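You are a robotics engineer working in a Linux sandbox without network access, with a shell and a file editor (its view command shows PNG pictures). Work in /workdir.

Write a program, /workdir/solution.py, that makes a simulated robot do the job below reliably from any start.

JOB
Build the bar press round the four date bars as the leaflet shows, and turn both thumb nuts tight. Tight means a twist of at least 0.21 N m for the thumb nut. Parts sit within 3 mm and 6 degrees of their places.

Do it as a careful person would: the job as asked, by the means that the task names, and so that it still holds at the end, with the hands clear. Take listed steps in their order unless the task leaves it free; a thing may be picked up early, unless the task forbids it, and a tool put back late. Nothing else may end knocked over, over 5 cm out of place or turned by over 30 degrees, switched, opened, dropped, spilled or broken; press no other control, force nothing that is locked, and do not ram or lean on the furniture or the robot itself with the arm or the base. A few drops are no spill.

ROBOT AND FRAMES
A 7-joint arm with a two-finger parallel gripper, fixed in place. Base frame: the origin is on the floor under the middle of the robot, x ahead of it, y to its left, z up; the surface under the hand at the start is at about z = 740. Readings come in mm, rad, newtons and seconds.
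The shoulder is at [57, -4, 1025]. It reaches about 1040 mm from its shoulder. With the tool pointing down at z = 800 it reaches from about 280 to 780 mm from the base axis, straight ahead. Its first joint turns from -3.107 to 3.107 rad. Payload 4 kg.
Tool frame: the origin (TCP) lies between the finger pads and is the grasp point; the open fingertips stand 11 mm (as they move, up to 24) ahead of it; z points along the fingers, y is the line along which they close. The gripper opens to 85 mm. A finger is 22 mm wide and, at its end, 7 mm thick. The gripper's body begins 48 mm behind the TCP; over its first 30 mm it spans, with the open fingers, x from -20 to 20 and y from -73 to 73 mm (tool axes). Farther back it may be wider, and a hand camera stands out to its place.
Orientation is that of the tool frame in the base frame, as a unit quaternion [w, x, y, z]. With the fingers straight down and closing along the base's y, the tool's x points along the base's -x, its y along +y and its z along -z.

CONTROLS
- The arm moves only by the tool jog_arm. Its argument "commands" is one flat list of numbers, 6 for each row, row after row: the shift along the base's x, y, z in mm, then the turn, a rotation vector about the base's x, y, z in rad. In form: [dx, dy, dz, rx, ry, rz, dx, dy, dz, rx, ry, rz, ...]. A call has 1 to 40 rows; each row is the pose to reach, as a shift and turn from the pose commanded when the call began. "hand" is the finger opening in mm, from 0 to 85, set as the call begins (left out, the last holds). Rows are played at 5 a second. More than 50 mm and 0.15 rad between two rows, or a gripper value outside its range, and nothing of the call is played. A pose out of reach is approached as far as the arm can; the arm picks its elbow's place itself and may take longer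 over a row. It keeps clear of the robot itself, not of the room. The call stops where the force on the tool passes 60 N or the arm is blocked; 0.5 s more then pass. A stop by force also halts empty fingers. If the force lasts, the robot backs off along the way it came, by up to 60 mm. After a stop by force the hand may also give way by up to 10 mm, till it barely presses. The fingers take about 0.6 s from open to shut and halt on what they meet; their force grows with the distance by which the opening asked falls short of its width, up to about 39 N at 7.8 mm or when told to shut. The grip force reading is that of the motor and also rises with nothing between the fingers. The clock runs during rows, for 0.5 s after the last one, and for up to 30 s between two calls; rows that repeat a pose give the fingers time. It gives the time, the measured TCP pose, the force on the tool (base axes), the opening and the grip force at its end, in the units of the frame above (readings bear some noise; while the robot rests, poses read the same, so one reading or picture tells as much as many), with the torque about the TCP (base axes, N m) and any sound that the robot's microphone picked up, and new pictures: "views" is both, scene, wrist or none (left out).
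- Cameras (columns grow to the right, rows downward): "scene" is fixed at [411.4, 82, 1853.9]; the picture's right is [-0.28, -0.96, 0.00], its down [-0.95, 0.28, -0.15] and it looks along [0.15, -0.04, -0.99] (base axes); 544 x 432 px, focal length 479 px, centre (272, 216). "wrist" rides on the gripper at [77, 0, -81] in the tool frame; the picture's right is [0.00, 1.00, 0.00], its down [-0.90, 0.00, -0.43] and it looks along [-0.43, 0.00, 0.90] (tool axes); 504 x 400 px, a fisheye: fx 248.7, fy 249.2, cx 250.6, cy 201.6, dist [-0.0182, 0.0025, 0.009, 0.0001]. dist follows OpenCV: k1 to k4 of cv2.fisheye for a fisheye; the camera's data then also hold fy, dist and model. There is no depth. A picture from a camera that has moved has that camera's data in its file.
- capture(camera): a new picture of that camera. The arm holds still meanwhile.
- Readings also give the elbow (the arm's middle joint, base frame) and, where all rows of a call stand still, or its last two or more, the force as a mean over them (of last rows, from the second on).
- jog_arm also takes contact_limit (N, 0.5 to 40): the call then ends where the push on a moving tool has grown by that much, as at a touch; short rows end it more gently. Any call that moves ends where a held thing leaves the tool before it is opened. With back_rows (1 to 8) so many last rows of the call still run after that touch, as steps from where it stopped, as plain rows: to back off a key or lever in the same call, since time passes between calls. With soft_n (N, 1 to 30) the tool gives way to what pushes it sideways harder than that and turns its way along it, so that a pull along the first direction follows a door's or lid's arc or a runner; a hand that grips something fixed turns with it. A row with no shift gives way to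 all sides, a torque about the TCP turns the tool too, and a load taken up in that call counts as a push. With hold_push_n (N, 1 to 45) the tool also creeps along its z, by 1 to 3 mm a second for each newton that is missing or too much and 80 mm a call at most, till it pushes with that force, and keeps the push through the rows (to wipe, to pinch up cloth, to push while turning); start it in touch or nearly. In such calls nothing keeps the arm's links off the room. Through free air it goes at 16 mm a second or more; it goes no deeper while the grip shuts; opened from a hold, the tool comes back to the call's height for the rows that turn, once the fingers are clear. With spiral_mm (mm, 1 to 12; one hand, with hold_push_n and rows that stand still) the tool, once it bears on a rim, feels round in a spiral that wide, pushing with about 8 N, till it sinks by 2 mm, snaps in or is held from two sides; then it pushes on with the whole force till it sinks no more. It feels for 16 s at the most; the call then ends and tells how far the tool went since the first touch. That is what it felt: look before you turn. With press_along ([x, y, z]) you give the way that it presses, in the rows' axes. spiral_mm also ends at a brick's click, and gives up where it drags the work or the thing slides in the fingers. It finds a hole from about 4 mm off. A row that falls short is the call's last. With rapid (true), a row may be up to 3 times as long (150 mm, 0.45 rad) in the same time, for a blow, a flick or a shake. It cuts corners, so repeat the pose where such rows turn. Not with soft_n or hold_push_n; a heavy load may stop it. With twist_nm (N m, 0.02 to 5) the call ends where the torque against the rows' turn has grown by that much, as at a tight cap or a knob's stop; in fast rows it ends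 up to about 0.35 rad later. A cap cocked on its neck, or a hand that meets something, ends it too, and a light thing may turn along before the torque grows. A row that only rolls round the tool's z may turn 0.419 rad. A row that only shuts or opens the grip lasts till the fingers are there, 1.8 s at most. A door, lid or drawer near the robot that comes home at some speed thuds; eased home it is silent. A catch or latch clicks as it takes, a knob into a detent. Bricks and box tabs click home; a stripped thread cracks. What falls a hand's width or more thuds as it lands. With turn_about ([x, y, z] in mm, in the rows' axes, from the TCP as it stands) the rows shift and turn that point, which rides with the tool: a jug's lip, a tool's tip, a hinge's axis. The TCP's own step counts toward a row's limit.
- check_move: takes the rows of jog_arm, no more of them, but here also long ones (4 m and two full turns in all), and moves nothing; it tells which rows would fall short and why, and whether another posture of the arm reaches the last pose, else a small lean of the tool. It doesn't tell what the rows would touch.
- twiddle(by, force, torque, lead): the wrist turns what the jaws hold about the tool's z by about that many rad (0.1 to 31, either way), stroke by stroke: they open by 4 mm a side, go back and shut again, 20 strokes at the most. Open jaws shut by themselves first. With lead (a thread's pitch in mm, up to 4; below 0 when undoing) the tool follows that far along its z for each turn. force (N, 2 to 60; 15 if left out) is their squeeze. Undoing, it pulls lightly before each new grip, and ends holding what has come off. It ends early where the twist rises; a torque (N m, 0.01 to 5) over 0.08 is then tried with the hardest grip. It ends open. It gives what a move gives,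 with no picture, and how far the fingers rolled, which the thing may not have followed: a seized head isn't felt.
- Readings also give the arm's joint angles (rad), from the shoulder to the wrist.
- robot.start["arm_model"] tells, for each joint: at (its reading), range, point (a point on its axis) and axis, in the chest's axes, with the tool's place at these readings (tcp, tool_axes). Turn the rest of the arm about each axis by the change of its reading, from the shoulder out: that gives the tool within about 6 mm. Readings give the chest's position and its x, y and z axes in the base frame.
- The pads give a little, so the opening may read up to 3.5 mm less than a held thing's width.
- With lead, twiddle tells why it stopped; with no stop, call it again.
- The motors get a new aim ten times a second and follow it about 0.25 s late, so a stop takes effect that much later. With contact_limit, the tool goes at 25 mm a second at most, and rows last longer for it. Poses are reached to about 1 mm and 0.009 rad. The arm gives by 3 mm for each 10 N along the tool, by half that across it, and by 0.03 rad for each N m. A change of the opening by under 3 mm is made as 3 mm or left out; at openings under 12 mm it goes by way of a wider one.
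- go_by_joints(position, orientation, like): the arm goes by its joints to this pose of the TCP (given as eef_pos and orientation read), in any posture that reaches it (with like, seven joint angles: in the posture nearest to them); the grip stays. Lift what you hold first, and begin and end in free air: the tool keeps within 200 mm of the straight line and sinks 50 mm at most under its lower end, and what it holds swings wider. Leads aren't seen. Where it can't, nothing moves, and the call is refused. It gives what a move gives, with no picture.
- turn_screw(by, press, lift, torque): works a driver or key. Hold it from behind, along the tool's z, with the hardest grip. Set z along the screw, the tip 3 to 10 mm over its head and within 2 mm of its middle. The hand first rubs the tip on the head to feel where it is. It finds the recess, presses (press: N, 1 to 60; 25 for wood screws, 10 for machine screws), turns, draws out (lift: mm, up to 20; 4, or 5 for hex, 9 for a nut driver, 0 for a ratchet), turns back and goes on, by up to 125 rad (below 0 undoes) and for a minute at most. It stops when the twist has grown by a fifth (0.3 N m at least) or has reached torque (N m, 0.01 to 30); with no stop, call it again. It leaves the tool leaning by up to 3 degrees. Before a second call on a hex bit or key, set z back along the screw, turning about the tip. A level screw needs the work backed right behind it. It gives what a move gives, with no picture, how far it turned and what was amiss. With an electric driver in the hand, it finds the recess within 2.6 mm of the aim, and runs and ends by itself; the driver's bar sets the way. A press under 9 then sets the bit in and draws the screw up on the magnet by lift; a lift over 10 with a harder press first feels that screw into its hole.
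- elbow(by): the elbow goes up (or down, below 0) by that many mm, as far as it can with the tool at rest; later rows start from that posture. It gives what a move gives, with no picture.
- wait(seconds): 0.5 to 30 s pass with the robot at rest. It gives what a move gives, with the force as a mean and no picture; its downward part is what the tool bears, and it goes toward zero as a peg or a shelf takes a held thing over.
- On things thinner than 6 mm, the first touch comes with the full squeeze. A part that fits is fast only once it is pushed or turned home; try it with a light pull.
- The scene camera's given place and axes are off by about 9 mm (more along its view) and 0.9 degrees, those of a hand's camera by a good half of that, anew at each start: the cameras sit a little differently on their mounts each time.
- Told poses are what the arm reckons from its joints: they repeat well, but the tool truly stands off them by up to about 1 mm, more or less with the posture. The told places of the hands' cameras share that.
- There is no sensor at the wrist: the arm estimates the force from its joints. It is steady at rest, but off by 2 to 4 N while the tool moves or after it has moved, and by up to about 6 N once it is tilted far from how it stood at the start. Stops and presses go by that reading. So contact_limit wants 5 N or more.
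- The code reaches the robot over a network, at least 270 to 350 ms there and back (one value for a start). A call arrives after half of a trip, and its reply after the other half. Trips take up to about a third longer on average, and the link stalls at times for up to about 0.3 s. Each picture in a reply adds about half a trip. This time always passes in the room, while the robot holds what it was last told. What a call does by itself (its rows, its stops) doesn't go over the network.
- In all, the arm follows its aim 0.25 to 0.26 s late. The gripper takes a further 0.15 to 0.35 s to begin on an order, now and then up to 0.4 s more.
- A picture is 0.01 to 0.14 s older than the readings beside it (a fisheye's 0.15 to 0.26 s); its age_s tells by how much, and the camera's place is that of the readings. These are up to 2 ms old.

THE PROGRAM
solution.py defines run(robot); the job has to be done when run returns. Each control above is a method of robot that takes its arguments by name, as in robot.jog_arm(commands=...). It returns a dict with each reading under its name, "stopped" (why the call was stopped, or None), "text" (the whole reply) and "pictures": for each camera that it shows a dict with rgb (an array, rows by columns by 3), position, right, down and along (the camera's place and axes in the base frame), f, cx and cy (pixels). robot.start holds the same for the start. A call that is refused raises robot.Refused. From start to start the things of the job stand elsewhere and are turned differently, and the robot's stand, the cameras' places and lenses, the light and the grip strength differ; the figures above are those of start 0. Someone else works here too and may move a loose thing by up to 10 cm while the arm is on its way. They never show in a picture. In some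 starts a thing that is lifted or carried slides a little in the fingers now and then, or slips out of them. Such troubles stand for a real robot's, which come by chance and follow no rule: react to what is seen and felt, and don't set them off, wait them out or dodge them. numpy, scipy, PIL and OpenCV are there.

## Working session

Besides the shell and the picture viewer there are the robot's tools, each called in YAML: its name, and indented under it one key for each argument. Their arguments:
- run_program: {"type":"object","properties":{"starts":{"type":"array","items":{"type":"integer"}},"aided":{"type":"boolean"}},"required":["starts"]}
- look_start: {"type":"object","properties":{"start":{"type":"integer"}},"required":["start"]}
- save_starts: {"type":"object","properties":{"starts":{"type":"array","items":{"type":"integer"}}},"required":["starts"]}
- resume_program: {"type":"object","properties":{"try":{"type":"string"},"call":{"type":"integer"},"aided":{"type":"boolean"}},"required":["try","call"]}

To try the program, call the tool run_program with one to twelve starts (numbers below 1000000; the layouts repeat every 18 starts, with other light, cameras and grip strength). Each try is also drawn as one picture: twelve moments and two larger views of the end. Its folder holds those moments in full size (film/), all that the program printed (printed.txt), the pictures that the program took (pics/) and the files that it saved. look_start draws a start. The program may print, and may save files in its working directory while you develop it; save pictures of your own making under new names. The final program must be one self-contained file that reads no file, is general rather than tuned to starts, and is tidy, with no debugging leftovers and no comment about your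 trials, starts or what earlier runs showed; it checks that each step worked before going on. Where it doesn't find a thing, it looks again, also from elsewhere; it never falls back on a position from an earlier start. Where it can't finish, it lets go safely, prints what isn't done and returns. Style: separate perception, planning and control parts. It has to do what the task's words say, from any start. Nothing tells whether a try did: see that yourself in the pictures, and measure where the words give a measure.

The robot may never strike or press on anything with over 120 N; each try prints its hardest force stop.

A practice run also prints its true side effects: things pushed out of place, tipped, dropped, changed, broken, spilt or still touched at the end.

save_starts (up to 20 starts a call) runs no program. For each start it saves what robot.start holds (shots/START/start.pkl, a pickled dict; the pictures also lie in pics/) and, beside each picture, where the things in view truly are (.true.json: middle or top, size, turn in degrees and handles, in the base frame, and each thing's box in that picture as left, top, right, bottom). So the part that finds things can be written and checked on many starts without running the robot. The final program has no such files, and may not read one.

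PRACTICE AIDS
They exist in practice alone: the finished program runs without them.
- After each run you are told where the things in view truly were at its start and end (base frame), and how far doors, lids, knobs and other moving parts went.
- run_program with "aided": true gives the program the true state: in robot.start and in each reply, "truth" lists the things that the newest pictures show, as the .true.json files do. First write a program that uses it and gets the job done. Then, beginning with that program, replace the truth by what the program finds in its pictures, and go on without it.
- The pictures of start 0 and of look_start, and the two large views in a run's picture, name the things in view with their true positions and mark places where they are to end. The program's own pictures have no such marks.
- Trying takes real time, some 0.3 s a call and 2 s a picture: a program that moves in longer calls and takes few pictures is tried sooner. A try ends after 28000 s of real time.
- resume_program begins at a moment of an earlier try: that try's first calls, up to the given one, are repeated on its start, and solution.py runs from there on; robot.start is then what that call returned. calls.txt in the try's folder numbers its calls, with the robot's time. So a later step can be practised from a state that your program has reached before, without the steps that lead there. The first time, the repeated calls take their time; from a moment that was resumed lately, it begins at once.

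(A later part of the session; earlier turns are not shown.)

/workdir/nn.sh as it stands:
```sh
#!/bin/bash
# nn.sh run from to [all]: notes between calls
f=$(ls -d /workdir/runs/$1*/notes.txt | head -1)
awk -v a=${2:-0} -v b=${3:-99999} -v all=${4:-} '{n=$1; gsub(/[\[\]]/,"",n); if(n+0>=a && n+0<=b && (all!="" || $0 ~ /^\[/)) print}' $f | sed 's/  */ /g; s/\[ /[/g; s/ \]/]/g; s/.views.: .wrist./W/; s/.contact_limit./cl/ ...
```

```bash
cd /workdir && W=170 ./nn.sh 027_start145 562 612 a | head -90
```

```text
 562 jog 1856s [-0.29 -0.67 -9.75] {W, cl: 8} -> [758.4, 2.5, 882.7] l[-0.23 -0.11] y176.6 F[0.4, 1.9, 3.8] g29.9/27.7 q7 -0.049 
[562] held nut 757.3 2.4 862.2 y161.6 t0.0 s0.69 d [-0.31 0.18 0.05] [-0.02 -0.2 -0.] 
[562] press True moved [0.04 -0.29 -0.04] base 655.2 36.8 791.1 y161.4 t0.1 s0.61
 563 jog 1858s [0.02 -2.58 -9.03] {cl: 8} -> [758.8, -0.4, 873.1] l[0.1 -0.35] y176.6 F[-0.5, 1.8, 3.4] g29.9/27.7 q7 -0.04 
 564 jog 1862s [-0.38 0.32 -8.43] {cl: 6} -> [758.9, 1.4, 866.7] l[-0.01 -0.34] y176.2 F[-1.0, 1.6, 6.2] g29.9/28.3 q7 -0.051 
[564] touch 866.7
 565 jog 1864s [-0.33 1.01 18.96] -> [758.1, 0.9, 883.6] l[0.23 0.11] y176.4 F[0.1, 1.9, 3.0] g29.9/27.7 q7 -0.044 
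 566 jog 1866s [0.47 1.51 -0.94] {W, cl: 8} -> [758.6, 2.5, 882.7] l[-0.12 -0.23] y176.1 F[-1.2, -1.1, 1.4] g29.9/27.2 q7 -0.056 
[566] held nut 757.6 2.4 862.1 y161.1 t0.2 s0.70 d [-0.23 0.21 0.12] [-0.06 -0.09 -0.01] 
[566] press True moved [0.19 -0.25 -0.12] base 655.4 36.5 790.9 y161.4 t0.1 s0.61
 567 jog 1868s [0.14 -0.32 -9.11] {cl: 8} -> [758.5, 2.4, 873.7] l[-0.12 -0.23] y176.6 F[-0.8, 1.0, 1.9] g29.9/27.7 q7 -0.047 
 568 jog 1872s [0.24 -0.22 -9.11] {cl: 6} -> [758.9, 1.5, 867.2] l[0.11 -0.] y176.6 F[1.1, -1.1, 3.4] g29.9/28.0 q7 -0.045 TOUCH 
[568] touch 867.2
 569 jog 1890s [0. 0. 0.] {'hold_push_n': 8, 'spiral_mm': 2} -> [759.0, 1.5, 866.0] l[0.1 -0.35] y175.4 F[-2.2, -0.6, 10.4] g29.5/27.9 q7 -0.063 TEXT mean force: [-1.88, 
 570 jog 1891s [0. 0. 0.] {'hold_push_n': 2} -> [759.0, 1.6, 866.0] l[-0.13 -0.34] y176.4 F[1.4, 0.1, 2.6] g29.5/28.0 q7 -0.049 
 571 jog 1893s [-0.26 0.58 19.59] -> [757.2, 1.6, 870.1] l[0.14 0.91] y176.4 F[5.9, -1.9, -9.4] g29.5/28.1 q7 -0.047 
 572 jog 1895s [1.54 0.58 12.49] {W, cl: 8} -> [756.6, 1.7, 871.2] l[-0.08 1.03] y176.3 F[7.1, -2.0, -6.9] g29.5/27.9 q7 -0.051 
[572] held nut 754.9 1.6 850.6 y161.5 t0.7 s0.73 d [-0.47 0.18 0.19] [-0.15 0.26 -0.] 
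[572] press True moved [-2.58 0.64 0.83] base 652.5 37.1 791.8 y161.3 t0.3 s0.61
 573 jog 1897s [0.12 0.92 3.77] {cl: 8} -> [757.8, 1.1, 866.9] l[0.23 -0.01] y176.0 F[4.3, -0.6, -4.3] g29.5/28.1 q7 -0.052 stopped in row 3: the arm was blocked; the com
 574 jog 1900s [-1.08 1.52 -0.93] {cl: 6} -> [755.9, 1.4, 866.8] l[0.11 -0.12] y176.3 F[4.7, -2.2, -2.7] g28.8/27.8 q7 -0.049 
[574] touch 866.8
 575 jog 1917s [0. 0. 0.] {'hold_push_n': 8, 'spiral_mm': 2} -> [755.6, 1.3, 866.2] l[-0.02 -0.46] y175.2 F[2.2, -0.5, 10.2] g28.4/27.7 q7 -0.066 TEXT mean force: [-0.52,
 576 jog 1919s [0. 0. 0.] {'hold_push_n': 2} -> [755.6, 1.3, 866.3] l[-0.01 -0.34] y176.1 F[5.2, -1.8, 1.6] g28.4/28.0 q7 -0.052 
 577 jog 1921s [0.32 1.32 20.67] -> [753.0, 2.0, 872.9] l[-0.21 0.7] y176.2 F[6.9, -2.1, -9.6] g28.4/27.8 q7 -0.054 
 578 jog 1923s [2.92 0.62 11.07] {W, cl: 8} -> [753.7, 2.0, 871.5] l[0.04 1.38] y176.4 F[5.6, -1.2, -8.4] g28.4/27.9 q7 -0.047 
[578] held nut 753.9 1.9 850.2 y161.6 t1.1 s0.74 d [1.59 0.12 0.79] [-0.04 0.25 -0.] 
[578] press True moved [-0.33 0.15 0.02] base 652.2 37.3 791.8 y161.4 t0.3 s0.61
 579 jog 1925s [-0.94 0.86 4.06] {cl: 8} -> [752.2, 3.2, 874.2] l[0.23 0.11] y176.3 F[5.3, -3.1, -10.0] g28.4/27.9 q7 -0.049 
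 580 jog 1929s [0.56 -0.34 -7.64] {cl: 6} -> [753.2, 3.1, 871.7] l[0.34 -0.13] y176.3 F[4.2, -2.4, -9.0] g28.4/28.4 q7 -0.049 
[580] touch 871.7
 581 jog 1936s [0. 0. 0.] {'hold_push_n': 8, 'spiral_mm': 2} -> [754.3, 2.3, 866.8] l[0.23 -2.88] y175.4 F[-1.2, -0.6, 3.5] g28.4/27.9 q7 -0.059 stopped in row 2: it sank
 582 jog 1938s [0. 0. 0.] {'hold_push_n': 2} -> [754.3, 2.3, 866.8] l[0.35 -2.77] y175.4 F[-1.1, -0.1, -1.1] g28.4/27.6 q7 -0.059 
 583 jog 1940s [-0.74 0.56 20.76] -> [753.4, 2.3, 870.6] l[0.13 0.34] y176.3 F[6.4, -0.8, -10.4] g28.4/28.2 q7 -0.051 
 584 jog 1942s [0.16 0.56 13.96] {W, cl: 8} -> [751.9, 2.1, 873.6] l[0.04 1.26] y176.3 F[8.4, -0.8, -10.0] g28.4/28.0 q7 -0.052 
[584] held nut 752.8 2.0 851.9 y161.3 t1.0 s0.73 d [2.25 0.12 1.17] [-0.11 0.31 -0.] 
[584] press True moved [-1.46 0.35 0.2] base 650.7 37.6 792.0 y161.2 t0.4 s0.61
 585 jog 1945s [-0.67 1.67 2.66] {cl: 8} -> [753.1, -0.1, 868.6] l[-0.22 0.12] y175.8 F[8.4, -0.7, -8.1] g28.4/27.5 q7 -0.056 stopped in row 3: the arm was blocked; the c
 586 jog 1948s [-1.87 3.87 -1.34] {cl: 6} -> [751.9, 0.7, 870.3] l[-0.36 -0.33] y176.1 F[8.8, -3.7, -7.1] g28.4/27.8 q7 -0.054 
[586] touch 870.3
 587 jog 1966s [0. 0. 0.] {'hold_push_n': 8, 'spiral_mm': 2} -> [752.9, 0.4, 867.0] l[-0.16 -1.26] y176.0 F[2.8, -4.4, 9.3] g28.4/28.6 q7 -0.054 TEXT mean force: [-0.17, 
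 588 jog 1968s [0. 0. 0.] {'hold_push_n': 2} -> [752.9, 0.4, 867.0] l[-0.15 -1.14] y176.0 F[5.7, -4.4, 1.9] g28.4/27.8 q7 -0.054 
 589 jog 1970s [-1.67 2.57 21.26] -> [748.9, 4.2, 877.0] l[0.04 1.03] y176.1 F[6.2, -4.4, -10.3] g28.4/27.6 q7 -0.058 
 590 jog 1972s [2.33 -1.23 8.26] {W, cl: 8} -> [749.3, 4.0, 876.3] l[0.26 0.91] y176.4 F[6.4, -1.4, -9.0] g28.4/28.3 q7 -0.051 
[590] held SLID nut 750.7 3.9 853.9 y161.5 t1.6 s0.75 d [2.58 0.17 1.91] [-0.06 2.41 -0.] 
[590] press True moved [-2.33 1.22 -0.01] base 648.4 38.8 792.0 y161.6 t0.3 s0.61
 591 jog 1974s [0.45 0.8 9.61] {W, cl: 8} -> [748.4, 4.4, 878.8] l[0.18 2.17] y176.6 F[7.5, -1.8, -8.1] g28.4/27.5 q7 -0.051 
[591] held nut 749.2 4.4 856.1 y161.7 t0.6 s0.72 d [-0.01 -0.15 0.25] [-0.22 0.37 -0.] 
[591] press False moved [0. 0. -0.98] base 648.7 38.8 791.0 y161.6 t0.0 s0.61
[591] TROUBLE the press was moved
[591] PUT ASIDE
 592 jog 1977s [0. 0. 15.8] -> [749.7, 2.6, 875.5] l[0.1 3.32] y176.4 F[9.0, -1.5, -8.2] g28.4/27.7 q7 -0.054 stopped in row 2: the arm was blocked; the commanded pose is
 593 jog 1978s [0. 0. 19.41] -> [745.7, 1.7, 879.2] l[-0.44 0.7] y176.4 F[5.2, -4.2, -9.5] g28.4/27.9 q7 -0.051 
 594 jog 1981s [-186.64 -48.63 15.32] {W} -> [560.0, -43.6, 917.8] l[1.23 1.46] y165.3 F[-0.9, 0.0, 1.5] g29.2/28.1 q7 -0.11 
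[594] TROUBLE the arm didn't get there
[594] PUT ASIDE
 595 jog 1984s [-0.94 -3.33 -23.28] {W} -> [559.2, -47.0, 894.0] l[1.01 2.41] y164.8 F[-0.5, 0.5, 2.1] g29.2/27.9 q7 -0.113 
[595] held SLID nut 562.4 -47.8 868.3 y149.6 t8.9 s0.73 d [2.74 0. 3.12] [-0.62 8.97 0.08] 
 596 jog 1988s [1.07 -0.31 -110.12] {W, cl: 8} -> [561.0, -46.6, 828.0] l[3.17 7.33] y164.9 F[-1.9, 0.2, 4.9] g29.2/27.8 q7 -0.084 TOUCH 
 597 jog 1990s [0. 0. 0.] {'hand': 35.0} -> [559.3, -47.8, 827.9] l[2.77 7.84] y164.9 F[-1.2, -0.2, 5.1] g35.3/0.0 q7 -0.087 
 598 jog 1992s [0. 0. 60.08] -> [559.7, -47.3, 887.4] l[2.76 7.73] y164.9 F[-0.2, -1.2, 3.3] g35.3/0.1 q7 -0.098 
 599 jog 1995s [-175.27 186.58 94.51] {W, 'hand': 85} -> [384.1, 139.1, 982.2] l[0.11 0.] y-179.9 F[-1.3, 0.6, 4.0] g85.3/0.0 q7 -0.417 
 600 jog 1998s [0.33 260.18 -0.29] {W, 'hand': 85} -> [384.9, 400.0, 981.9] l[0. -0.] y180.0 F[0.2, 1.2, 2.1] g85.3/0.0 q7 -0.958 
 601 jog 2001s [199.53 -20.72 0.01] {W, 'hand': 85} -> [584.0, 378.2, 981.2] l[0. -0.] y180.0 F[-0.5, -0.9, 1.7] g85.3/0.1 q7 -0.66 
 602 jog 2004s [30.43 -238.92 0.71] {W, 'hand': 85} -> [614.7, 139.8, 982.2] l[0.11 -0.] y-180.0 F[-0.6, 0.1, 3.2] g85.3/0.1 q7 -0.295 
 603 jog 2007s [-0.27 -240.52 -0.29] {W, 'hand': 85} -> [614.5, -100.7, 982.2] l[-0.11 -0.] y180.0 F[-0.9, 1.9, 3.6] g85.3/0.1 q7 0.127 
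 604 jog 2010s [-30.07 -220.02 -0.29] {W, 'hand': 85} -> [584.4, -320.8, 981.6] l[-0.11 -0.] y180.0 F[-1.7, 1.2, 3.4] g85.3/0.0 q7 0.515 
 605 jog 2012s [-199.97 0.08 0.31] {W, 'hand': 85} -> [384.2, -320.0, 982.5] l[-0.11 -0.11] y180.0 F[-0.3, 0.8, 2.9] g85.3/0.0 q7 0.744 
 606 jog 2015s [0.23 219.28 -0.59] {W, 'hand': 85} -> [384.7, -101.0, 981.6] l[0.11 0.23] y180.0 F[-1.7, 0.9, 4.8] g85.3/0.0 q7 0.258 
 607 jog 2024s [165.83 131.12 -95.27] {W} -> [549.8, 30.3, 886.1] l[-0.11 -0.04] y-137.4 F[-1.1, 1.3, 2.7] g85.3/0.0 q7 0.445 
 608 jog 2026s [-43.47 -40.76 0.23] {W} -> [506.4, -10.5, 886.1] l[-0.11 -0.04] y-137.5 F[-0.4, 1.0, 3.6] g85.3/0.1 q7 0.524 
[608] press True moved [-0.46 -0.83 -1.83] base 550.2 29.6 791.4 y132.5 t0.4 s0.61
[608] fallen nut 478.4 90.4 774.6 y-176.2 t124.1 s0.54 c0.52 ; nut 478.3 94.0 758.4 y-170.0 t180.0 s0.28 c0.28 
[608] loose 1 [449.66 -497.] [844. 550.] mat 648.7 -217.6 743.9 y0.0 t0.0 s0.63; mat 644.6 370.6 744.0 y0.1 t0.0 s0.54; rack 657.7 371.5 752.9 y90.0 t0.0 s0.86; base 550.
[608] ===== nut
 609 jog 2058s [-55.36 156.37 1.03] {W, 'hand': 60} -> [451.6, 146.1, 887.4] l[0.38 -0.31] y-167.8 F[-0.7, 2.1, 3.1] g60.5/0.0 q7 -0.3 
 610 jog 2061s [24.78 -117.53 -0.27] {W, 'hand': 60} -> [476.1, 27.8, 887.0] l[-0.01 0.11] y-167.8 F[-2.6, 0.9, 3.7] g60.5/0.1 q7 -0.017 
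[610] settle nut 478.9 94.4 758.4 y-132.5 t180.0 s0.04 
[610] TROUBLE the nut isn't where it was
 611 jog 2064s [-60.58 69.37 64.91] {W, 'hand': 85} -> [415.4, 97.8, 952.1] l[-0.34 -0.12] y-179.8 F[-2.0, 0.7, 4.1] g85.3/0.1 q7 -0.37 
 612 jog 2067s [0.12 259.37 -0.19] {W, 'hand': 85} -> [415.0, 357.3, 951.5] l[-0. 0.34] y-179.9 F[-0.1, 1.5, 3.8] g85.3/0.0 q7 -0.934 
```

```bash
cd /workdir && cat src/32_find.py
```

```text
# ======================================================================================================
# Perception: finding things
# ======================================================================================================

FOUND = 0.4  # the least score of a thing that is really there


class Chart:
    """A rectangle of the table as seen from straight above, put together from views."""
    CELL = 1.5

    def __init__(self, views, low, high, earlier=None):
        self.views = views
        self.earlier = earlier and Chart(earlier, low, high)  # outlines that these views show too hardly count
        self.grid = np.stack(np.meshgrid(*[np.arange(a, b, self.CELL) for a, b in zip(low, high)], indexing="ij"), -1)
        self.levels = {}
        self.seen = None

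    def tone(self, height):
        """The tones of what lies at this height; the nearer a view, the more it counts."""
        if height not in self.levels:
            points = np.dstack([self.grid, np.full(self.grid.shape[:2], height)])
            total, weights = 0, 1e-9
            for view in self.views:
                pixels = view.pixels(points)
                clear = np.minimum(view.margin(pixels), view.camera.lens["cy"] + 32 - pixels[..., 1])
                weight = ramp(clear, 0, 15) * (300 / np.linalg.norm(points - view.eye[:3, 3], axis=-1)) ** 12
                total = total + weight[..., None] * (tones(view.at(pixels)) - view.wood())
                weights = weights + weight[..., None]
            self.levels[height] = (total / weights).astype(np.float32)
            self.seen = weights[..., 0] > 1e-6
        return self.levels[height]

    def outlines(self, colour, height, directions):
        """For each direction: where a face of this colour has an edge that looks out that way."""
        def slide(layer, by):
            matrix = np.array([[1, 0, -by[1] / self.CELL], [0, 1, -by[0] / self.CELL]])
            return cv2.warpAffine(layer, matrix, layer.shape[1::-1], borderMode=cv2.BORDER_REPLICATE)

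        tone = self.tone(height)
        like = likeness(colour, tone).astype(np.float32)
        maps = []
        for out in directions:
            step = slide(tone, 1.5 * out) - slide(tone, -1.5 * out)
            side = np.cross(Z, out)
            clear = edge_strength(step) * (1 - 0.7 * edge_strength((slide(tone, side) - slide(tone, -side)) / 2))
            maps.append(cv2.dilate(clear * (0.15 + 0.85 * slide(like, -2 * out)) * (1 - 0.35 * slide(like, 3 * out)),
                                   np.ones((3, 3), np.uint8)))
        if self.earlier:
            earlier = self.earlier.outlines(colour, height, directions)
            maps = [np.maximum(new - old, 0.2 * new) for new, old in zip(maps, earlier)]
        return maps

    def guesses(self, shape, rest, count):
        """Up to count likely places of a shape that lies so, best first."""
        edges = shape.edges.moved(rest)
        edges = edges[(edges.first[:, 2] > 0.9) | (edges.second[:, 2] > 0.9)]
        if shape is BASE:
            edges = edges[edges.points[:, 2] < rest[2, 3] + BASE_TOP + 1]
        lengthwise = np.abs(edges.along[:, 0]) > 0.7
        groups = [np.flatnonzero(lengthwise == flag) for flag in (True, False)]
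        edges = edges[np.concatenate([group[np.linspace(0, len(group) - 1, 32).astype(int)] for group in groups])]
        heights = np.round(edges.points[:, 2] / 2) * 2
        facing = heading((edges.first + edges.second).T)
        pad = int(shape.span / 2 / self.CELL) + 2
        maps = {height: [np.pad(layer, pad) for layer in self.outlines(shape.colour, height, circle(16))]
                for height in set(heights)}
        rows, columns = self.grid.shape[:2]
        best, angles = np.zeros((2, rows, columns), np.float32)
        turns = 2 if rest[2, 2] < 0.5 else max(shape.turns, 2)
        for angle in np.arange(0, 2 * np.pi / turns, max(5 / shape.size[0], 2 * DEG)):
            cells = np.round(apply(pose(turn=Z * angle), edges.points) / self.CELL).astype(int) + pad
            ways = np.round((facing + angle) * 8 / np.pi).astype(int) % 16
            sums = np.zeros((2, rows, columns), np.float32)
            for k, (row, column, _) in enumerate(cells):
                sums[k // 32] += maps[heights[k]][ways[k]][row:row + rows, column:column + columns]
            score = np.sqrt(sums[0] * sums[1]) / 32  # neither sides nor ends count for much alone
            angles[score > best] = angle
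            best = np.maximum(best, score)
        apart = 2 * int(max(shape.size[1] / 2, 8) / self.CELL) + 1
        peaks = np.argwhere((best == cv2.dilate(best, np.ones((apart, apart), np.uint8))) & (best > 0.15))
        peaks = sorted(map(tuple, peaks), key=lambda peak: -best[peak])[:count]
        return [Thing(shape, pose((*self.grid[peak], 0), Z * angles[peak]) @ rest, best[peak]) for peak in peaks]


def overlap(one, other):
    """Whether two things would take up the same room."""
    if np.linalg.norm(one.centre - other.centre) > (one.shape.span + other.shape.span) / 2:
        return False
    for a, b in ((one, other), (other, one)):
        core = apply(a.place, a.shape.skin * 0.8 + a.shape.centre * 0.2)
        if np.any([solid.distance(core) < 0 for solid in b.solids(1.0)], axis=0).mean() > 0.1:
            return True
    return False


def alike(one, other):
    """Whether two things of a kind lie along the same line and overlap, as seen from above."""
    way, along = (one.centre - other.centre) * (1, 1, 0), one.place[:3, 0]
    if one.shape.turns > 2:
        return np.linalg.norm(way) < 10
    return (abs(along @ other.place[:3, 0]) > 0.97 and abs(way @ along) < one.shape.size[0] / 2
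            and np.linalg.norm(np.cross(way, along)) < 12)


def closest_equal(thing, place):
    """Of the places in which the thing looks as it does, the one that is turned least from this place."""
    if thing.shape.turns > 2:
        middle = pose(thing.centre, turn_between(place[:3, 2], thing.place[:3, 2])) @ pose(turn=place[:3, :3])
        return middle @ pose(-thing.shape.centre)
    return max(thing.shape.equals(thing.place), key=lambda equal: equal[:3, 0] @ place[:3, 0])


def misfit(thing, place):
    """How far the thing is from the place: the shift of its middle, and its turn."""
    turn = rotation_vector(inverse(place) @ closest_equal(thing, place))
    return np.linalg.norm(thing.centre - apply(place, thing.shape.centre)), np.linalg.norm(turn)


def upward_axis(place):
    """The axis of this place, or its opposite, that points most nearly up."""
    up = place[2, :3]
    axis = np.eye(3)[np.argmax(np.abs(up))]
    return axis * np.sign(up @ axis)


def upside_down(thing):
    return replace(thing, place=thing.place @ pose(2 * thing.shape.centre, Y * np.pi))


def right_way_up(thing):
    """The same thing with its z axis up, if it looks the same either way."""
    return thing if thing.shape in ONE_WAY_UP or thing.place[2, 2] > -0.5 else upside_down(thing)


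def tumbled(thing, steps):
    """The thing rolled about its length in so many steps to a full turn, as far as that changes its looks."""
    shape, middle = thing.shape, thing.place @ pose(thing.shape.centre)
    rolls = np.arange(steps if shape in ONE_WAY_UP + (WALL,) else steps // 2) * 2 * np.pi / steps
    axes = circle(8)[:4] if shape.turns > 2 else [X]
    turns = [roll * axis for roll in rolls for axis in (axes if abs(np.sin(roll)) > 0.1 else [X])]
    return [Thing(shape, middle @ pose(turn=turn) @ pose(-shape.centre)) for turn in turns]


def nearest_views(views, thing, count):
    def cost(view):
        pixel = view.pixels(thing.centre)
        hidden = view.margin(pixel) < 10 or pixel[1] > view.camera.lens["cy"] + 40
        return np.linalg.norm(view.eye[:3, 3] - thing.centre) + 1000 * hidden

    return sorted(views, key=cost)[:count]


def speckled(view, thing):
    """Whether the thing's middle shows the speckles of a date bar."""
    grid = np.stack(np.meshgrid(np.arange(-28, 29, 2.0), np.arange(-6, 7, 2.0)), -1)
    points = apply(thing.place, np.dstack([grid, np.full(grid.shape[:2], thing.shape.centre[2])]))
    bright = tones(view.at(view.pixels(points + 5 * Z)))[..., 0]
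    return np.median(np.abs(bright[:, 2:] - bright[:, :-2])) > 0.045


def speckle_match(views, points, slip=np.zeros(3)):
    """How alike the speckles look in two views, for each row of points; the second view may be off by the slip."""
    one, two = [tones(view.at(view.pixels(points + by))) - view.wood() for view, by in zip(views, (0, slip))]
    brown = likeness("brown", one).mean(1)
    one, two = [unit(tone[..., 0] - tone[..., 0].mean(1, keepdims=True)) for tone in (one, two)]
    return (one * two).sum(1) * (brown > 0.3)


def patch_of(length, width, step=1.0):
    return np.stack(np.meshgrid(stations(length / 2, step), stations(width / 2, step), 0), -1).reshape(-1, 3)


def speckle_height(views, seat, x):
    """The height over the seat at which two views show the same speckles round x, or None if they show none."""
    heights = np.arange(8, 56, 0.5)
    match = speckle_match(views, apply(seat, patch_of(25, 15) + x * X + heights[:, None, None] * Z))
    return heights[match.argmax()] if match.max() > 0.7 else None


def speckle_lean(views, bar):
    """The turn that puts the bar's upper face where two views show the same speckles, or None."""
    up = upward_axis(bar.place)
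    if up[0]:
        return None
    across = np.cross(up, X)
    face = bar.place @ pose(BAR.centre + up * BAR.size / 2, np.column_stack([X, across, up]))
    patch = patch_of(BAR.size[0] - 12, abs(BAR.size @ across) - 7, 1.3)
    rises = np.column_stack([np.ones(len(patch)), patch[:, 0] / 30, patch[:, 1] / 10])

    def match(planes, slip=0.0):
        return speckle_match(views, apply(face, patch + (planes @ rises.T)[..., None] * Z), slip * face[:3, 0])

    planes = np.array(list(itertools.product(np.arange(-7.0, 8), np.arange(-4.5, 5, 1.5), np.arange(-3, 3.1, 1.5))))
    start = np.append(planes[match(planes).argmax()], 0)
    best = minimize(lambda step: -match(step[None, :3], step[3])[0], start, method="Nelder-Mead",
                    options={"initial_simplex": start + 0.7 * np.eye(5, 4), "xatol": 0.03})
    normal = unit(face[:3, :3] @ (-best.x[1] / 30, -best.x[2] / 10, 1))
    return turn_between(face[:3, 2], normal) if best.fun < -0.8 else None


def bar_shows(views, seat):
    """Whether a date bar lies uncovered in this seat. Its edges are of no use, as they lie in the cell's shade."""
    heights = [speckle_height(views, seat, x) for x in (-18, 18)]
    return all(height and abs(height - BAR.size[2]) < 3.5 for height in heights)


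def longest_run(flags):
    """The first and last index of the longest run of true flags."""
    labels, _ = ndimage.label(flags)
    run = np.flatnonzero(labels == np.argmax(np.bincount(labels[labels > 0], minlength=2)))
    return run[[0, -1]]


def free_table(chart, covers):
    """The corners of the table's rectangle in front of the leaflet; the covers are things that lie on it."""
    table = likeness("wood", chart.tone(TABLE_Z)) > 0.5
    points = np.dstack([chart.grid, np.full(table.shape, TABLE_Z + 4)]).reshape(-1, 3)
    covered = np.any([thing.solids(12)[0].distance(points) < 0 for thing in covers], axis=0).reshape(table.shape)
    table = ndimage.maximum_filter((table & chart.seen) | covered, 5)
    right, left = longest_run(table[covered.any(1)].mean(0) > 0.5)
    near, far = longest_run(table[:, right:left].mean(1) > 0.8)
    return chart.grid[near, right] + 3, chart.grid[far, left] - 3


@dataclass
class Scene:
    """What is known of the table."""
    low: np.ndarray  # corners of the free table top
    high: np.ndarray
    mats: list
    base: Thing
    racks: list = field(default_factory=list)
    built: list = field(default_factory=list)
    loose: list = field(default_factory=list)
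    first_views: list = field(default_factory=list)  # of the table before anything was touched
    first_loose: list = field(default_factory=list)
    failed: list = field(default_factory=list)  # the tool's poses in picks that went wrong

    @property
    def press(self):
        return [self.base] + self.built

    @property
    def things(self):
        return self.mats + self.racks + self.press + self.loose

    @property
    def skyline(self):
        return max(thing.top for thing in self.things)

    @property
    def right_limit(self):
        """The y of the room's wall, which runs along the table's right edge."""
        return min(self.low[1] - 8, min(mat.centre[1] for mat in self.mats) - MAT.size[0] / 2 - 100)

    def refine_table(self, views):
        """Fits the mats and the table's near edge once the camera's true place is known."""
        self.mats = [fit([mat], views, spread_of(4, 0.1, 0, 2))[0] for mat in self.mats]
        ledge = Thing(LEDGE, pose((self.low[0], self.high[1] - 130, TABLE_Z)))
        self.low[0] = fit([ledge], nearest_views(views, ledge, 3), spread_of(6, 0, 0, 0.5))[0].place[0, 3]

    def rack_slots(self):
        return [rack.place @ pose(X * x, Z * np.pi / 2) for rack in self.racks for x in RACK_SLOTS]

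    def in_rack(self, thing):
        return thing.shape is PLATE and tilt(thing.place) < 30 * DEG and any(
            np.linalg.norm(thing.centre[:2] - slot[:2, 3]) < 10 for slot in self.rack_slots())

    def on_press(self, thing):
        points = apply(inverse(self.base.place) @ thing.place, thing.shape.skin)
        return np.any(np.all(np.abs(points[:, :2]) < BASE.size[:2] / 2 - 3, axis=1))

    def buried(self, thing):
        return any(overlap(thing, other) for other in self.built)

    def ground(self, points, supports):
        """The height of the table or of the supports under the points."""
        heights = np.full(len(points), TABLE_Z)
        for solid in [thing.solids()[0] for thing in supports]:
            over = solid.distance(points * (1, 1, 0) + Z * solid.place[2, 3]) < 0
            heights[over] = np.maximum(heights[over], solid.place[2, 3] + solid.half[2])
        return heights

    def sunk(self, thing):
        points = apply(thing.place, thing.shape.skin)
        return np.mean(points[:, 2] < self.ground(points, self.mats) - 3) > 0.25

    def rested(self, thing):
        """The thing let down onto its lowest face, till its middle can sink no more."""
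        flat = pose(turn=turn_between(thing.place[:3, :3] @ upward_axis(thing.place), Z)) @ thing.place
        place = shifted(thing.shape.resting(flat[:3, :3]), thing.centre * (1, 1, 0))
        points = apply(place, thing.shape.skin)
        points = points[points[:, 2] < 6]
        heights = self.ground(points, self.mats + [self.base] + ([] if self.in_rack(thing) else self.racks))
        rows = np.column_stack([np.ones(len(points)), points[:, :2] - thing.centre[:2]])
        height, along_x, along_y = linprog([1, 0, 0], -rows, points[:, 2] - heights,
                                           bounds=[(None, None), (-0.5, 0.5), (-0.5, 0.5)]).x
        lean = turn_between(Z, unit(np.array([-along_x, -along_y, 1])))
        return Thing(thing.shape, nudged(place, pose(thing.centre * (1, 1, 0)), np.array([0, 0, height, *lean])))

    def merit(self, thing):
        """The score of a loose part's fit, weighed by how likely it is to lie so."""
        if self.buried(thing) or self.sunk(thing):
            return thing.score - 0.5
        if thing.shape is NUT and tilt(thing.place) > 130 * DEG:
            return thing.score + 0.09  # its hub's edges are faint, being brass on brass
        return thing.score - 0.05 * (tilt(thing.place) > 50 * DEG)

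    def settle(self, guess, views, shift, others, toppled=False):
        """Fits a loose part. It is taken to rest upright on what is under it unless the pictures speak against that."""
        def best_of(starts, spread):
            return max((fit([start], views, spread, others)[0] for start in starts), key=self.merit)

        starts = tumbled(guess, 4) if toppled else [guess]
        if guess.shape in (WALL, NUT) and not toppled:
            starts += tumbled(guess, 2)[1:]
        starts = [self.rested(start) for start in starts]
        free = best_of([guess] + starts, spread_of(shift, 4, 7, 5))
        rest = best_of(starts + [self.rested(free)], spread_of(shift, 0.3, 0.1, 4))
        return right_way_up(rest if self.merit(rest) > self.merit(free) - 0.05 else free)

    def examine(self, part, views, shift, toppled=False):
        """Fits a loose part to near views. A bar's lean is taken from its speckles, as its edges tell little."""
        others = [thing for thing in self.things if thing is not part]
        fitted = self.settle(part, views, shift, others, toppled)
        lean = speckle_lean(views[:2], fitted) if part.shape is BAR else None
        if lean is None or np.linalg.norm(lean) < 3 * DEG:
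            return fitted
        leaning = Thing(BAR, nudged(fitted.place, pose(fitted.centre), np.array([0, 0, 0, *lean])))
        return fit([leaning], views, spread_of(2, 2, 0.3, 2), others)[0]

    def may_be(self, guess, views):
        """Whether the guess lies on the table, and has speckles just if it is a date bar."""
        on_table = np.all((guess.centre[:2] > self.low - 10) & (guess.centre[:2] < self.high + 10))
        return on_table and (guess.shape.colour != "brown"
                             or speckled(nearest_views(views, guess, 1)[0], guess) == (guess.shape is BAR))

    def upright_parts(self, shape, count, chart, views):
        guesses = chart.guesses(shape, pose(Z * (TABLE_Z + MAT.size[2])), count + 8)
        if shape is PLATE:
            guesses += [Thing(PLATE, slot) for slot in self.rack_slots()]
        guesses += [thing for thing in self.loose
                    if thing.shape is shape and (tilt(thing.place) > 20 * DEG or self.on_press(thing))]
        return [self.settle(guess, nearest_views(views, guess, 3), 4, self.racks + self.press, shape.colour == "brown")
                for guess in guesses if self.may_be(guess, views)]

    def fallen_guesses(self, shape, chart, heights, count):
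        """Up to count likely places of a part that lies anyhow at one of these heights."""
        guesses, apart = [], []
        for height, rest in itertools.product(heights, tumbled(Thing(shape, pose()), 4)[:4]):
            guesses += chart.guesses(shape, shifted(shape.resting(rest.place[:3, :3]), Z * height), 6)
        for guess in sorted(guesses, key=lambda guess: -guess.score):
            taken = [thing for thing in self.built if thing.shape is shape] + apart
            if len(apart) < count and self.may_be(guess, chart.views) and self.supported(guess, 10):
                apart += [] if self.buried(guess) or any(alike(guess, other) for other in taken) else [guess]
        return apart

    def fallen_parts(self, shape, views, press_views):
        """What may be parts of this kind that lie anyhow, on the table or on other things."""
        table = Chart(views, self.low - 30, self.high + 30, self.first_views)
        press = Chart(press_views[-1:], self.base.centre[:2] - 150, self.base.centre[:2] + 150, self.first_views)
        tops = {round(thing.top / 3) * 3 for thing in self.built} | {TABLE_Z + BASE_TOP}
        guesses = self.fallen_guesses(shape, table, TABLE_Z + np.array([4, 18, 36]), 6)
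        found = []
        for guess in guesses + self.fallen_guesses(shape, press, tops, 4):
            near, others = nearest_views(views + press_views, guess, 3), self.racks + self.press
            fits = [fit([start], near, spread_of(5, 8, 10, 5), others)[0] for start in tumbled(guess, 8)]
            found.append(self.settle(max(fits, key=self.merit), near, 2, others))
        return [thing for thing in found if self.supported(thing) and self.credit(thing) > 0.25]

    def supported(self, thing, slack=4):
        """Whether the thing touches something, and doesn't reach into the table."""
        points = apply(thing.place, thing.shape.skin)
        gaps = [solid.distance(points).min() for other in self.things for solid in other.solids()]
        return points[:, 2].min() > TABLE_Z - slack and min(*gaps, points[:, 2].min() - TABLE_Z) < slack

    def credit(self, thing):
        """How sure the thing is, less what the first views showed of its edges when no such thing lay there."""
        sure = np.sqrt(thing.score * thing.across)
        misfits = [misfit(thing, old.place) for old in self.first_loose if old.shape is thing.shape]
        if not self.first_views or any(shift < 5 and turn < 0.4 for shift, turn in misfits):
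            return sure + 0.2 * self.in_rack(thing)
        earlier = fit([thing], nearest_views(self.first_views, thing, 3), spread_of(0.3, 0.3, 0.2, 0.2))[0]
        return sure - 0.5 * np.sqrt(earlier.score * earlier.across)

    def find_loose(self, views, dropped=None, press_views=()):
        """Finds the rack and all parts that are not built in yet; one of the dropped kind may lie anyhow."""
        chart = Chart(views, self.low - 30, self.high + 30)
        self.racks = [fit([rack], nearest_views(views, rack, 3), spread_of(4, 0.3, 0, 3))[0]
                      for rack in chart.guesses(RACK, pose(Z * (TABLE_Z + MAT.size[2])), 1)]
        missing = {shape: count - sum(thing.shape is shape for thing in self.built) for shape, count in PARTS.items()}
        found = [thing for shape, count in missing.items() if count
                 for thing in self.upright_parts(shape, count, chart, views)]
        found += self.fallen_parts(dropped, views, press_views) if dropped else []
        self.loose = []
        for thing in sorted([thing for thing in found if thing.score > FOUND], key=self.credit, reverse=True):
            if missing[thing.shape] and not any(overlap(thing, other) for other in self.built + self.loose):
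                self.loose.append(thing)
                missing[thing.shape] -= 1
        if not self.first_views:
            self.first_views, self.first_loose = views, [replace(thing) for thing in self.loose]

    def follow_press(self, views, spread, others=()):
        """Fits the press, as far as it is built, to the views. Tells whether it is there."""
        self.move_press(pose((*self.base.place[:2, 3], TABLE_Z), Z * heading(self.base.place[:3, 0])))
        fitted = fit(self.press, views, spread, self.loose + list(others))
        if joint_score(fitted) < FOUND - 0.05:
            return False
        self.move_press(fitted[0].place)
        return True

    def seated(self, shape, seat, views):
        """The part that two views show sitting in this seat, or None."""
        guess = Thing(shape, seat)
        if shape is BAR:
            return guess if bar_shows(views, seat) else None
        if shape is BLOCK and bar_shows(views, shifted(seat, -Z * BAR.size[2])):
            return None
        seated = fit([guess], views, spread_of(0.7, 4 if shape is NUT else 0.3, 0.3, 0.7), self.press)[0]
        free = fit([guess], views, spread_of(2, 5, 5, 3), self.press)[0]
        shift, turn = misfit(free, seat)
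        askew = free.score > seated.score + 0.1 and (shift > 3 or turn > 5 * DEG)
        return None if askew or seated.score < FOUND + 0.04 * (shape is BLOCK) else seated

    def move_press(self, place):
        for thing in self.built:
            thing.place = place @ inverse(self.base.place) @ thing.place
        self.base.place = place

    def find_press(self, views):
        """Finds the press again, wherever it stands. Tells whether it did."""
        chart = Chart(views, self.low, self.high)
        fits = []
        for guess in chart.guesses(BASE, pose(Z * TABLE_Z), 5):
            place = max(BASE.equals(guess.place), key=lambda place: place[:3, 0] @ self.base.place[:3, 0])
            press = [Thing(thing.shape, place @ inverse(self.base.place) @ thing.place) for thing in self.press]
            fits.append(fit(press, nearest_views(views, guess, 4), spread_of(5, 0.3, 0, 3)))
        fits.append(fit(self.press, nearest_views(views, self.base, 4), spread_of(5, 0.3, 0, 3)))
        best = max(fits, key=joint_score)
        if joint_score(best) < FOUND - 0.05:
            return False
        self.move_press(best[0].place)
        return True


def find_scene(views):
    """The table with its mats and the base, or None."""
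    chart = Chart(views, (250, -800), (950, 800))
    mats = chart.guesses(MAT, pose(Z * TABLE_Z), 2)
    bases = chart.guesses(BASE, pose(Z * TABLE_Z), 1)
    if len(mats) < 2 or not bases or bases[0].score < 0.6:
        return None
    return Scene(*free_table(chart, mats + bases), mats, bases[0])


def fit_held(shape, grip, view, others):
    """Fits a held part; grip is its place in the tool's frame. Gives the part and whether it has slid in the pads."""
    guess, pads = Thing(shape, view.tool @ grip), view.tool @ pose(Z * 16)
    still, slid = [fit([guess], [view], np.array([x, 0.3, z, 0.5 * DEG, pitch * DEG, 0.4 * DEG]), others, pads)[0]
                   for x, z, pitch in ((0.7, 0.5, 0.4), (2.5, 5, 5))]
    has_slid = (slid.score - still.score) * still.seen > 3.5 and slid.score > 1.08 * still.score
    return (slid if has_slid else still), has_slid
```

```bash
cd /workdir && grep " twi " runs/027_start150/notes.txt | sed 's/  */ /g' | awk '{print}' | sed -E 's/-> \[([^]]*)\].*q7 [-0-9.]+ /[\1] /' | cut -c1-230 | tail -32
```

```text
 394 twi 1077s {'by': 31, 'lead': 1.2, 'torque': 0.3, 'force': 15} [621.9, -8.7, 865.0] 16.057 TEXT mean force: [-0.59, -1.51, 0.5] torque: [0.3, -0.1, -0.01] fingers rolled: 16.057 strokes: 6
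 395 twi 1148s {'by': 15.6, 'lead': 1.2, 'torque': 0.3, 'force': 15} [621.7, -8.4, 862.1] 15.603 TEXT mean force: [-0.3, 0.42, 0.48] torque: [-0.07, 0.09, -0.07] fingers rolled: 15.603 strokes: 6
 416 twi 1265s {'by': 31, 'lead': 1.2, 'torque': 0.3, 'force': 15} [426.1, 84.6, 865.3] 16.581 TEXT mean force: [1.11, 1.37, 0.41] torque: [0.06, 0.28, 0.02] fingers rolled: 16.581 strokes: 6
 417 twi 1336s {'by': 15.1, 'lead': 1.2, 'torque': 0.3, 'force': 15} [426.4, 84.2, 864.3] 15.08 TEXT mean force: [0.57, -1.1, 0.87] torque: [0.28, 0.07, -0.26] fingers rolled: 15.08 strokes: 6
 425 twi 1362s {'by': 2.5, 'lead': 1.2, 'torque': 0.3, 'force': 60} [620.8, -8.4, 862.2] 2.513 TEXT mean force: [0.27, -0.72, -0.31] torque: [0.15, 0.2, 0.03] fingers rolled: 2.513 strokes: 2
 431 twi 1384s {'by': 2.5, 'lead': 1.2, 'torque': 0.3, 'force': 60} [426.0, 84.7, 860.5] 2.513 TEXT mean force: [2.38, 0.73, 0.34] torque: [-0.04, 0.44, -0.07] fingers rolled: 2.513 strokes: 2
 436 twi 1404s {'by': 2.5, 'lead': 1.2, 'torque': 0.3, 'force': 60} [621.0, -8.3, 860.7] 2.513 TEXT mean force: [0.17, 0.54, -1.64] torque: [0.22, 0.01, -0.23] fingers rolled: 2.513 strokes: 2
 442 twi 1437s {'by': 2.5, 'lead': 1.2, 'torque': 0.3, 'force': 60} [426.0, 85.0, 860.5] the twist at the wrist rose to the torque asked for 2.286 TEXT mean force: [0.84, 0.96, 1.78] torque: [-0.07, 0.2, -0.14] fingers rolled: 2.2
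 447 twi 1469s {'by': 2.5, 'lead': 1.2, 'torque': 0.3, 'force': 60} [621.1, -6.9, 860.3] the twist at the wrist rose to the torque asked for 2.304 TEXT mean force: [-0.16, 0.37, 0.54] torque: [0.1, 0.18, -0.16] fingers rolled: 2.3
 452 twi 1494s {'by': 2.5, 'lead': 1.2, 'torque': 0.3, 'force': 60} [425.5, 85.0, 860.0] the twist at the wrist rose to the torque asked for 0.279 TEXT mean force: [0.49, 0.64, 0.48] torque: [0.07, 0.25, -0.06] fingers rolled: 0.2
 457 twi 1512s {'by': 2.5, 'lead': 1.2, 'torque': 0.3, 'force': 60} [620.9, -8.7, 860.3] 2.513 TEXT mean force: [0.06, 1.09, -0.33] torque: [0.08, 0.06, -0.17] fingers rolled: 2.513 strokes: 2
 463 twi 1534s {'by': 2.5, 'lead': 1.2, 'torque': 0.3, 'force': 60} [425.3, 84.2, 860.5] 2.513 TEXT mean force: [1.5, 1.49, 0.18] torque: [0.01, 0.22, -0.13] fingers rolled: 2.513 strokes: 2
 468 twi 1560s {'by': 2.5, 'lead': 1.2, 'torque': 0.3, 'force': 60} [620.8, -8.3, 861.0] the twist at the wrist rose to the torque asked for 0.297 TEXT mean force: [0.22, 0.25, 0.25] torque: [0.15, -0.09, -0.04] fingers rolled: 0.
 473 twi 1578s {'by': 2.5, 'lead': 1.2, 'torque': 0.3, 'force': 60} [425.9, 84.5, 860.2] 2.513 TEXT mean force: [0.13, -0.66, -0.23] torque: [0.22, 0.11, -0.28] fingers rolled: 2.513 strokes: 2
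 478 twi 1610s {'by': 2.5, 'lead': 1.2, 'torque': 0.3, 'force': 60} [621.0, -8.4, 861.1] 2.513 TEXT mean force: [0.41, 1.35, 0.61] torque: [-0.12, 0.26, -0.09] fingers rolled: 2.513 strokes: 3
 484 twi 1636s {'by': 2.5, 'lead': 1.2, 'torque': 0.3, 'force': 60} [426.3, 84.9, 860.7] the twist at the wrist rose to the torque asked for 0.035 TEXT mean force: [-0.32, 0.07, 0.69] torque: [-0.02, -0.06, -0.01] fingers rolled: 
 489 twi 1654s {'by': 2.5, 'lead': 1.2, 'torque': 0.3, 'force': 60} [620.7, -8.1, 860.9] 2.513 TEXT mean force: [1.52, 0.61, 1.37] torque: [0.05, 0.23, -0.01] fingers rolled: 2.513 strokes: 2
 495 twi 1676s {'by': 2.5, 'lead': 1.2, 'torque': 0.3, 'force': 60} [426.4, 85.6, 860.5] 2.513 TEXT mean force: [-0.87, 1.1, -0.37] torque: [-0.05, -0.13, 0.0] fingers rolled: 2.513 strokes: 2
 500 twi 1702s {'by': 2.5, 'lead': 1.2, 'torque': 0.2, 'force': 60} [621.0, -8.3, 860.2] the twist at the wrist rose to the torque asked for 0.384 TEXT mean force: [-0.43, -0.33, 0.12] torque: [0.22, -0.22, 0.0] fingers rolled: 0.
 505 twi 1720s {'by': 2.5, 'lead': 1.2, 'torque': 0.2, 'force': 60} [425.3, 85.2, 861.3] 2.513 TEXT mean force: [0.33, -0.95, 0.42] torque: [0.18, 0.03, -0.07] fingers rolled: 2.513 strokes: 2
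 510 twi 1772s {'by': 2.5, 'lead': 1.2, 'torque': 0.2, 'force': 60} [620.7, -9.5, 861.3] the twist at the wrist rose to the torque asked for 2.321 TEXT mean force: [-0.85, -0.06, -0.05] torque: [0.19, 0.05, -0.06] fingers rolled: 
 515 twi 1791s {'by': 2.5, 'lead': 1.2, 'torque': 0.2, 'force': 60} [426.0, 84.9, 860.3] 2.513 TEXT mean force: [0.32, -0.7, -0.12] torque: [0.14, -0.02, 0.01] fingers rolled: 2.513 strokes: 2
 520 twi 1820s {'by': 2.5, 'lead': 1.2, 'torque': 0.2, 'force': 60} [620.9, -8.6, 861.2] the twist at the wrist rose to the torque asked for 1.047 TEXT mean force: [-0.58, 0.46, 0.42] torque: [0.17, -0.12, -0.06] fingers rolled: 1
 525 twi 1839s {'by': 2.5, 'lead': 1.2, 'torque': 0.2, 'force': 60} [426.0, 84.5, 859.8] 2.513 TEXT mean force: [-0.18, 0.26, 0.69] torque: [0.02, -0.02, -0.2] fingers rolled: 2.513 strokes: 2
 530 twi 1878s {'by': 2.5, 'lead': 1.2, 'torque': 0.2, 'force': 60} [619.9, -7.9, 860.1] the twist at the wrist rose to the torque asked for 1.396 TEXT mean force: [-0.24, 1.7, 0.08] torque: [-0.14, -0.13, 0.09] fingers rolled: 1.
 535 twi 1896s {'by': 2.5, 'lead': 1.2, 'torque': 0.2, 'force': 60} [425.6, 85.2, 860.8] 2.513 TEXT mean force: [0.01, -0.34, -0.15] torque: [0.23, 0.0, -0.22] fingers rolled: 2.513 strokes: 2
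 540 twi 1928s {'by': 2.5, 'lead': 1.2, 'torque': 0.2, 'force': 60} [620.8, -8.4, 861.0] 2.513 TEXT mean force: [1.05, -1.18, 1.0] torque: [0.37, 0.1, -0.11] fingers rolled: 2.513 strokes: 4
 546 twi 1951s {'by': 2.5, 'lead': 1.2, 'torque': 0.2, 'force': 60} [426.2, 85.2, 860.0] 2.513 TEXT mean force: [-1.06, 0.86, 0.72] torque: [-0.02, -0.08, -0.19] fingers rolled: 2.513 strokes: 2
 551 twi 1989s {'by': 2.5, 'lead': 1.2, 'torque': 0.2, 'force': 60} [621.0, -8.5, 861.0] the twist at the wrist rose to the torque asked for 1.623 TEXT mean force: [2.49, -0.14, -0.74] torque: [0.01, 0.42, -0.14] fingers rolled: 1
 556 twi 2027s {'by': 2.5, 'lead': 1.2, 'torque': 0.2, 'force': 60} [426.0, 85.1, 861.2] the twist at the wrist rose to the torque asked for 2.199 TEXT mean force: [0.09, -0.43, 1.58] torque: [0.17, -0.17, 0.01] fingers rolled: 2.
 561 twi 2052s {'by': 2.5, 'lead': 1.2, 'torque': 0.2, 'force': 60} [621.1, -8.3, 860.9] the twist at the wrist rose to the torque asked for 0.506 TEXT mean force: [-0.76, -0.22, 1.4] torque: [0.19, -0.01, -0.08] fingers rolled: 0
 566 twi 2070s {'by': 2.5, 'lead': 1.2, 'torque': 0.2, 'force': 60} [426.2, 84.7, 860.8] 2.513 TEXT mean force: [0.34, -0.12, -0.67] torque: [0.27, 0.2, -0.06] fingers rolled: 2.513 strokes: 2
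```

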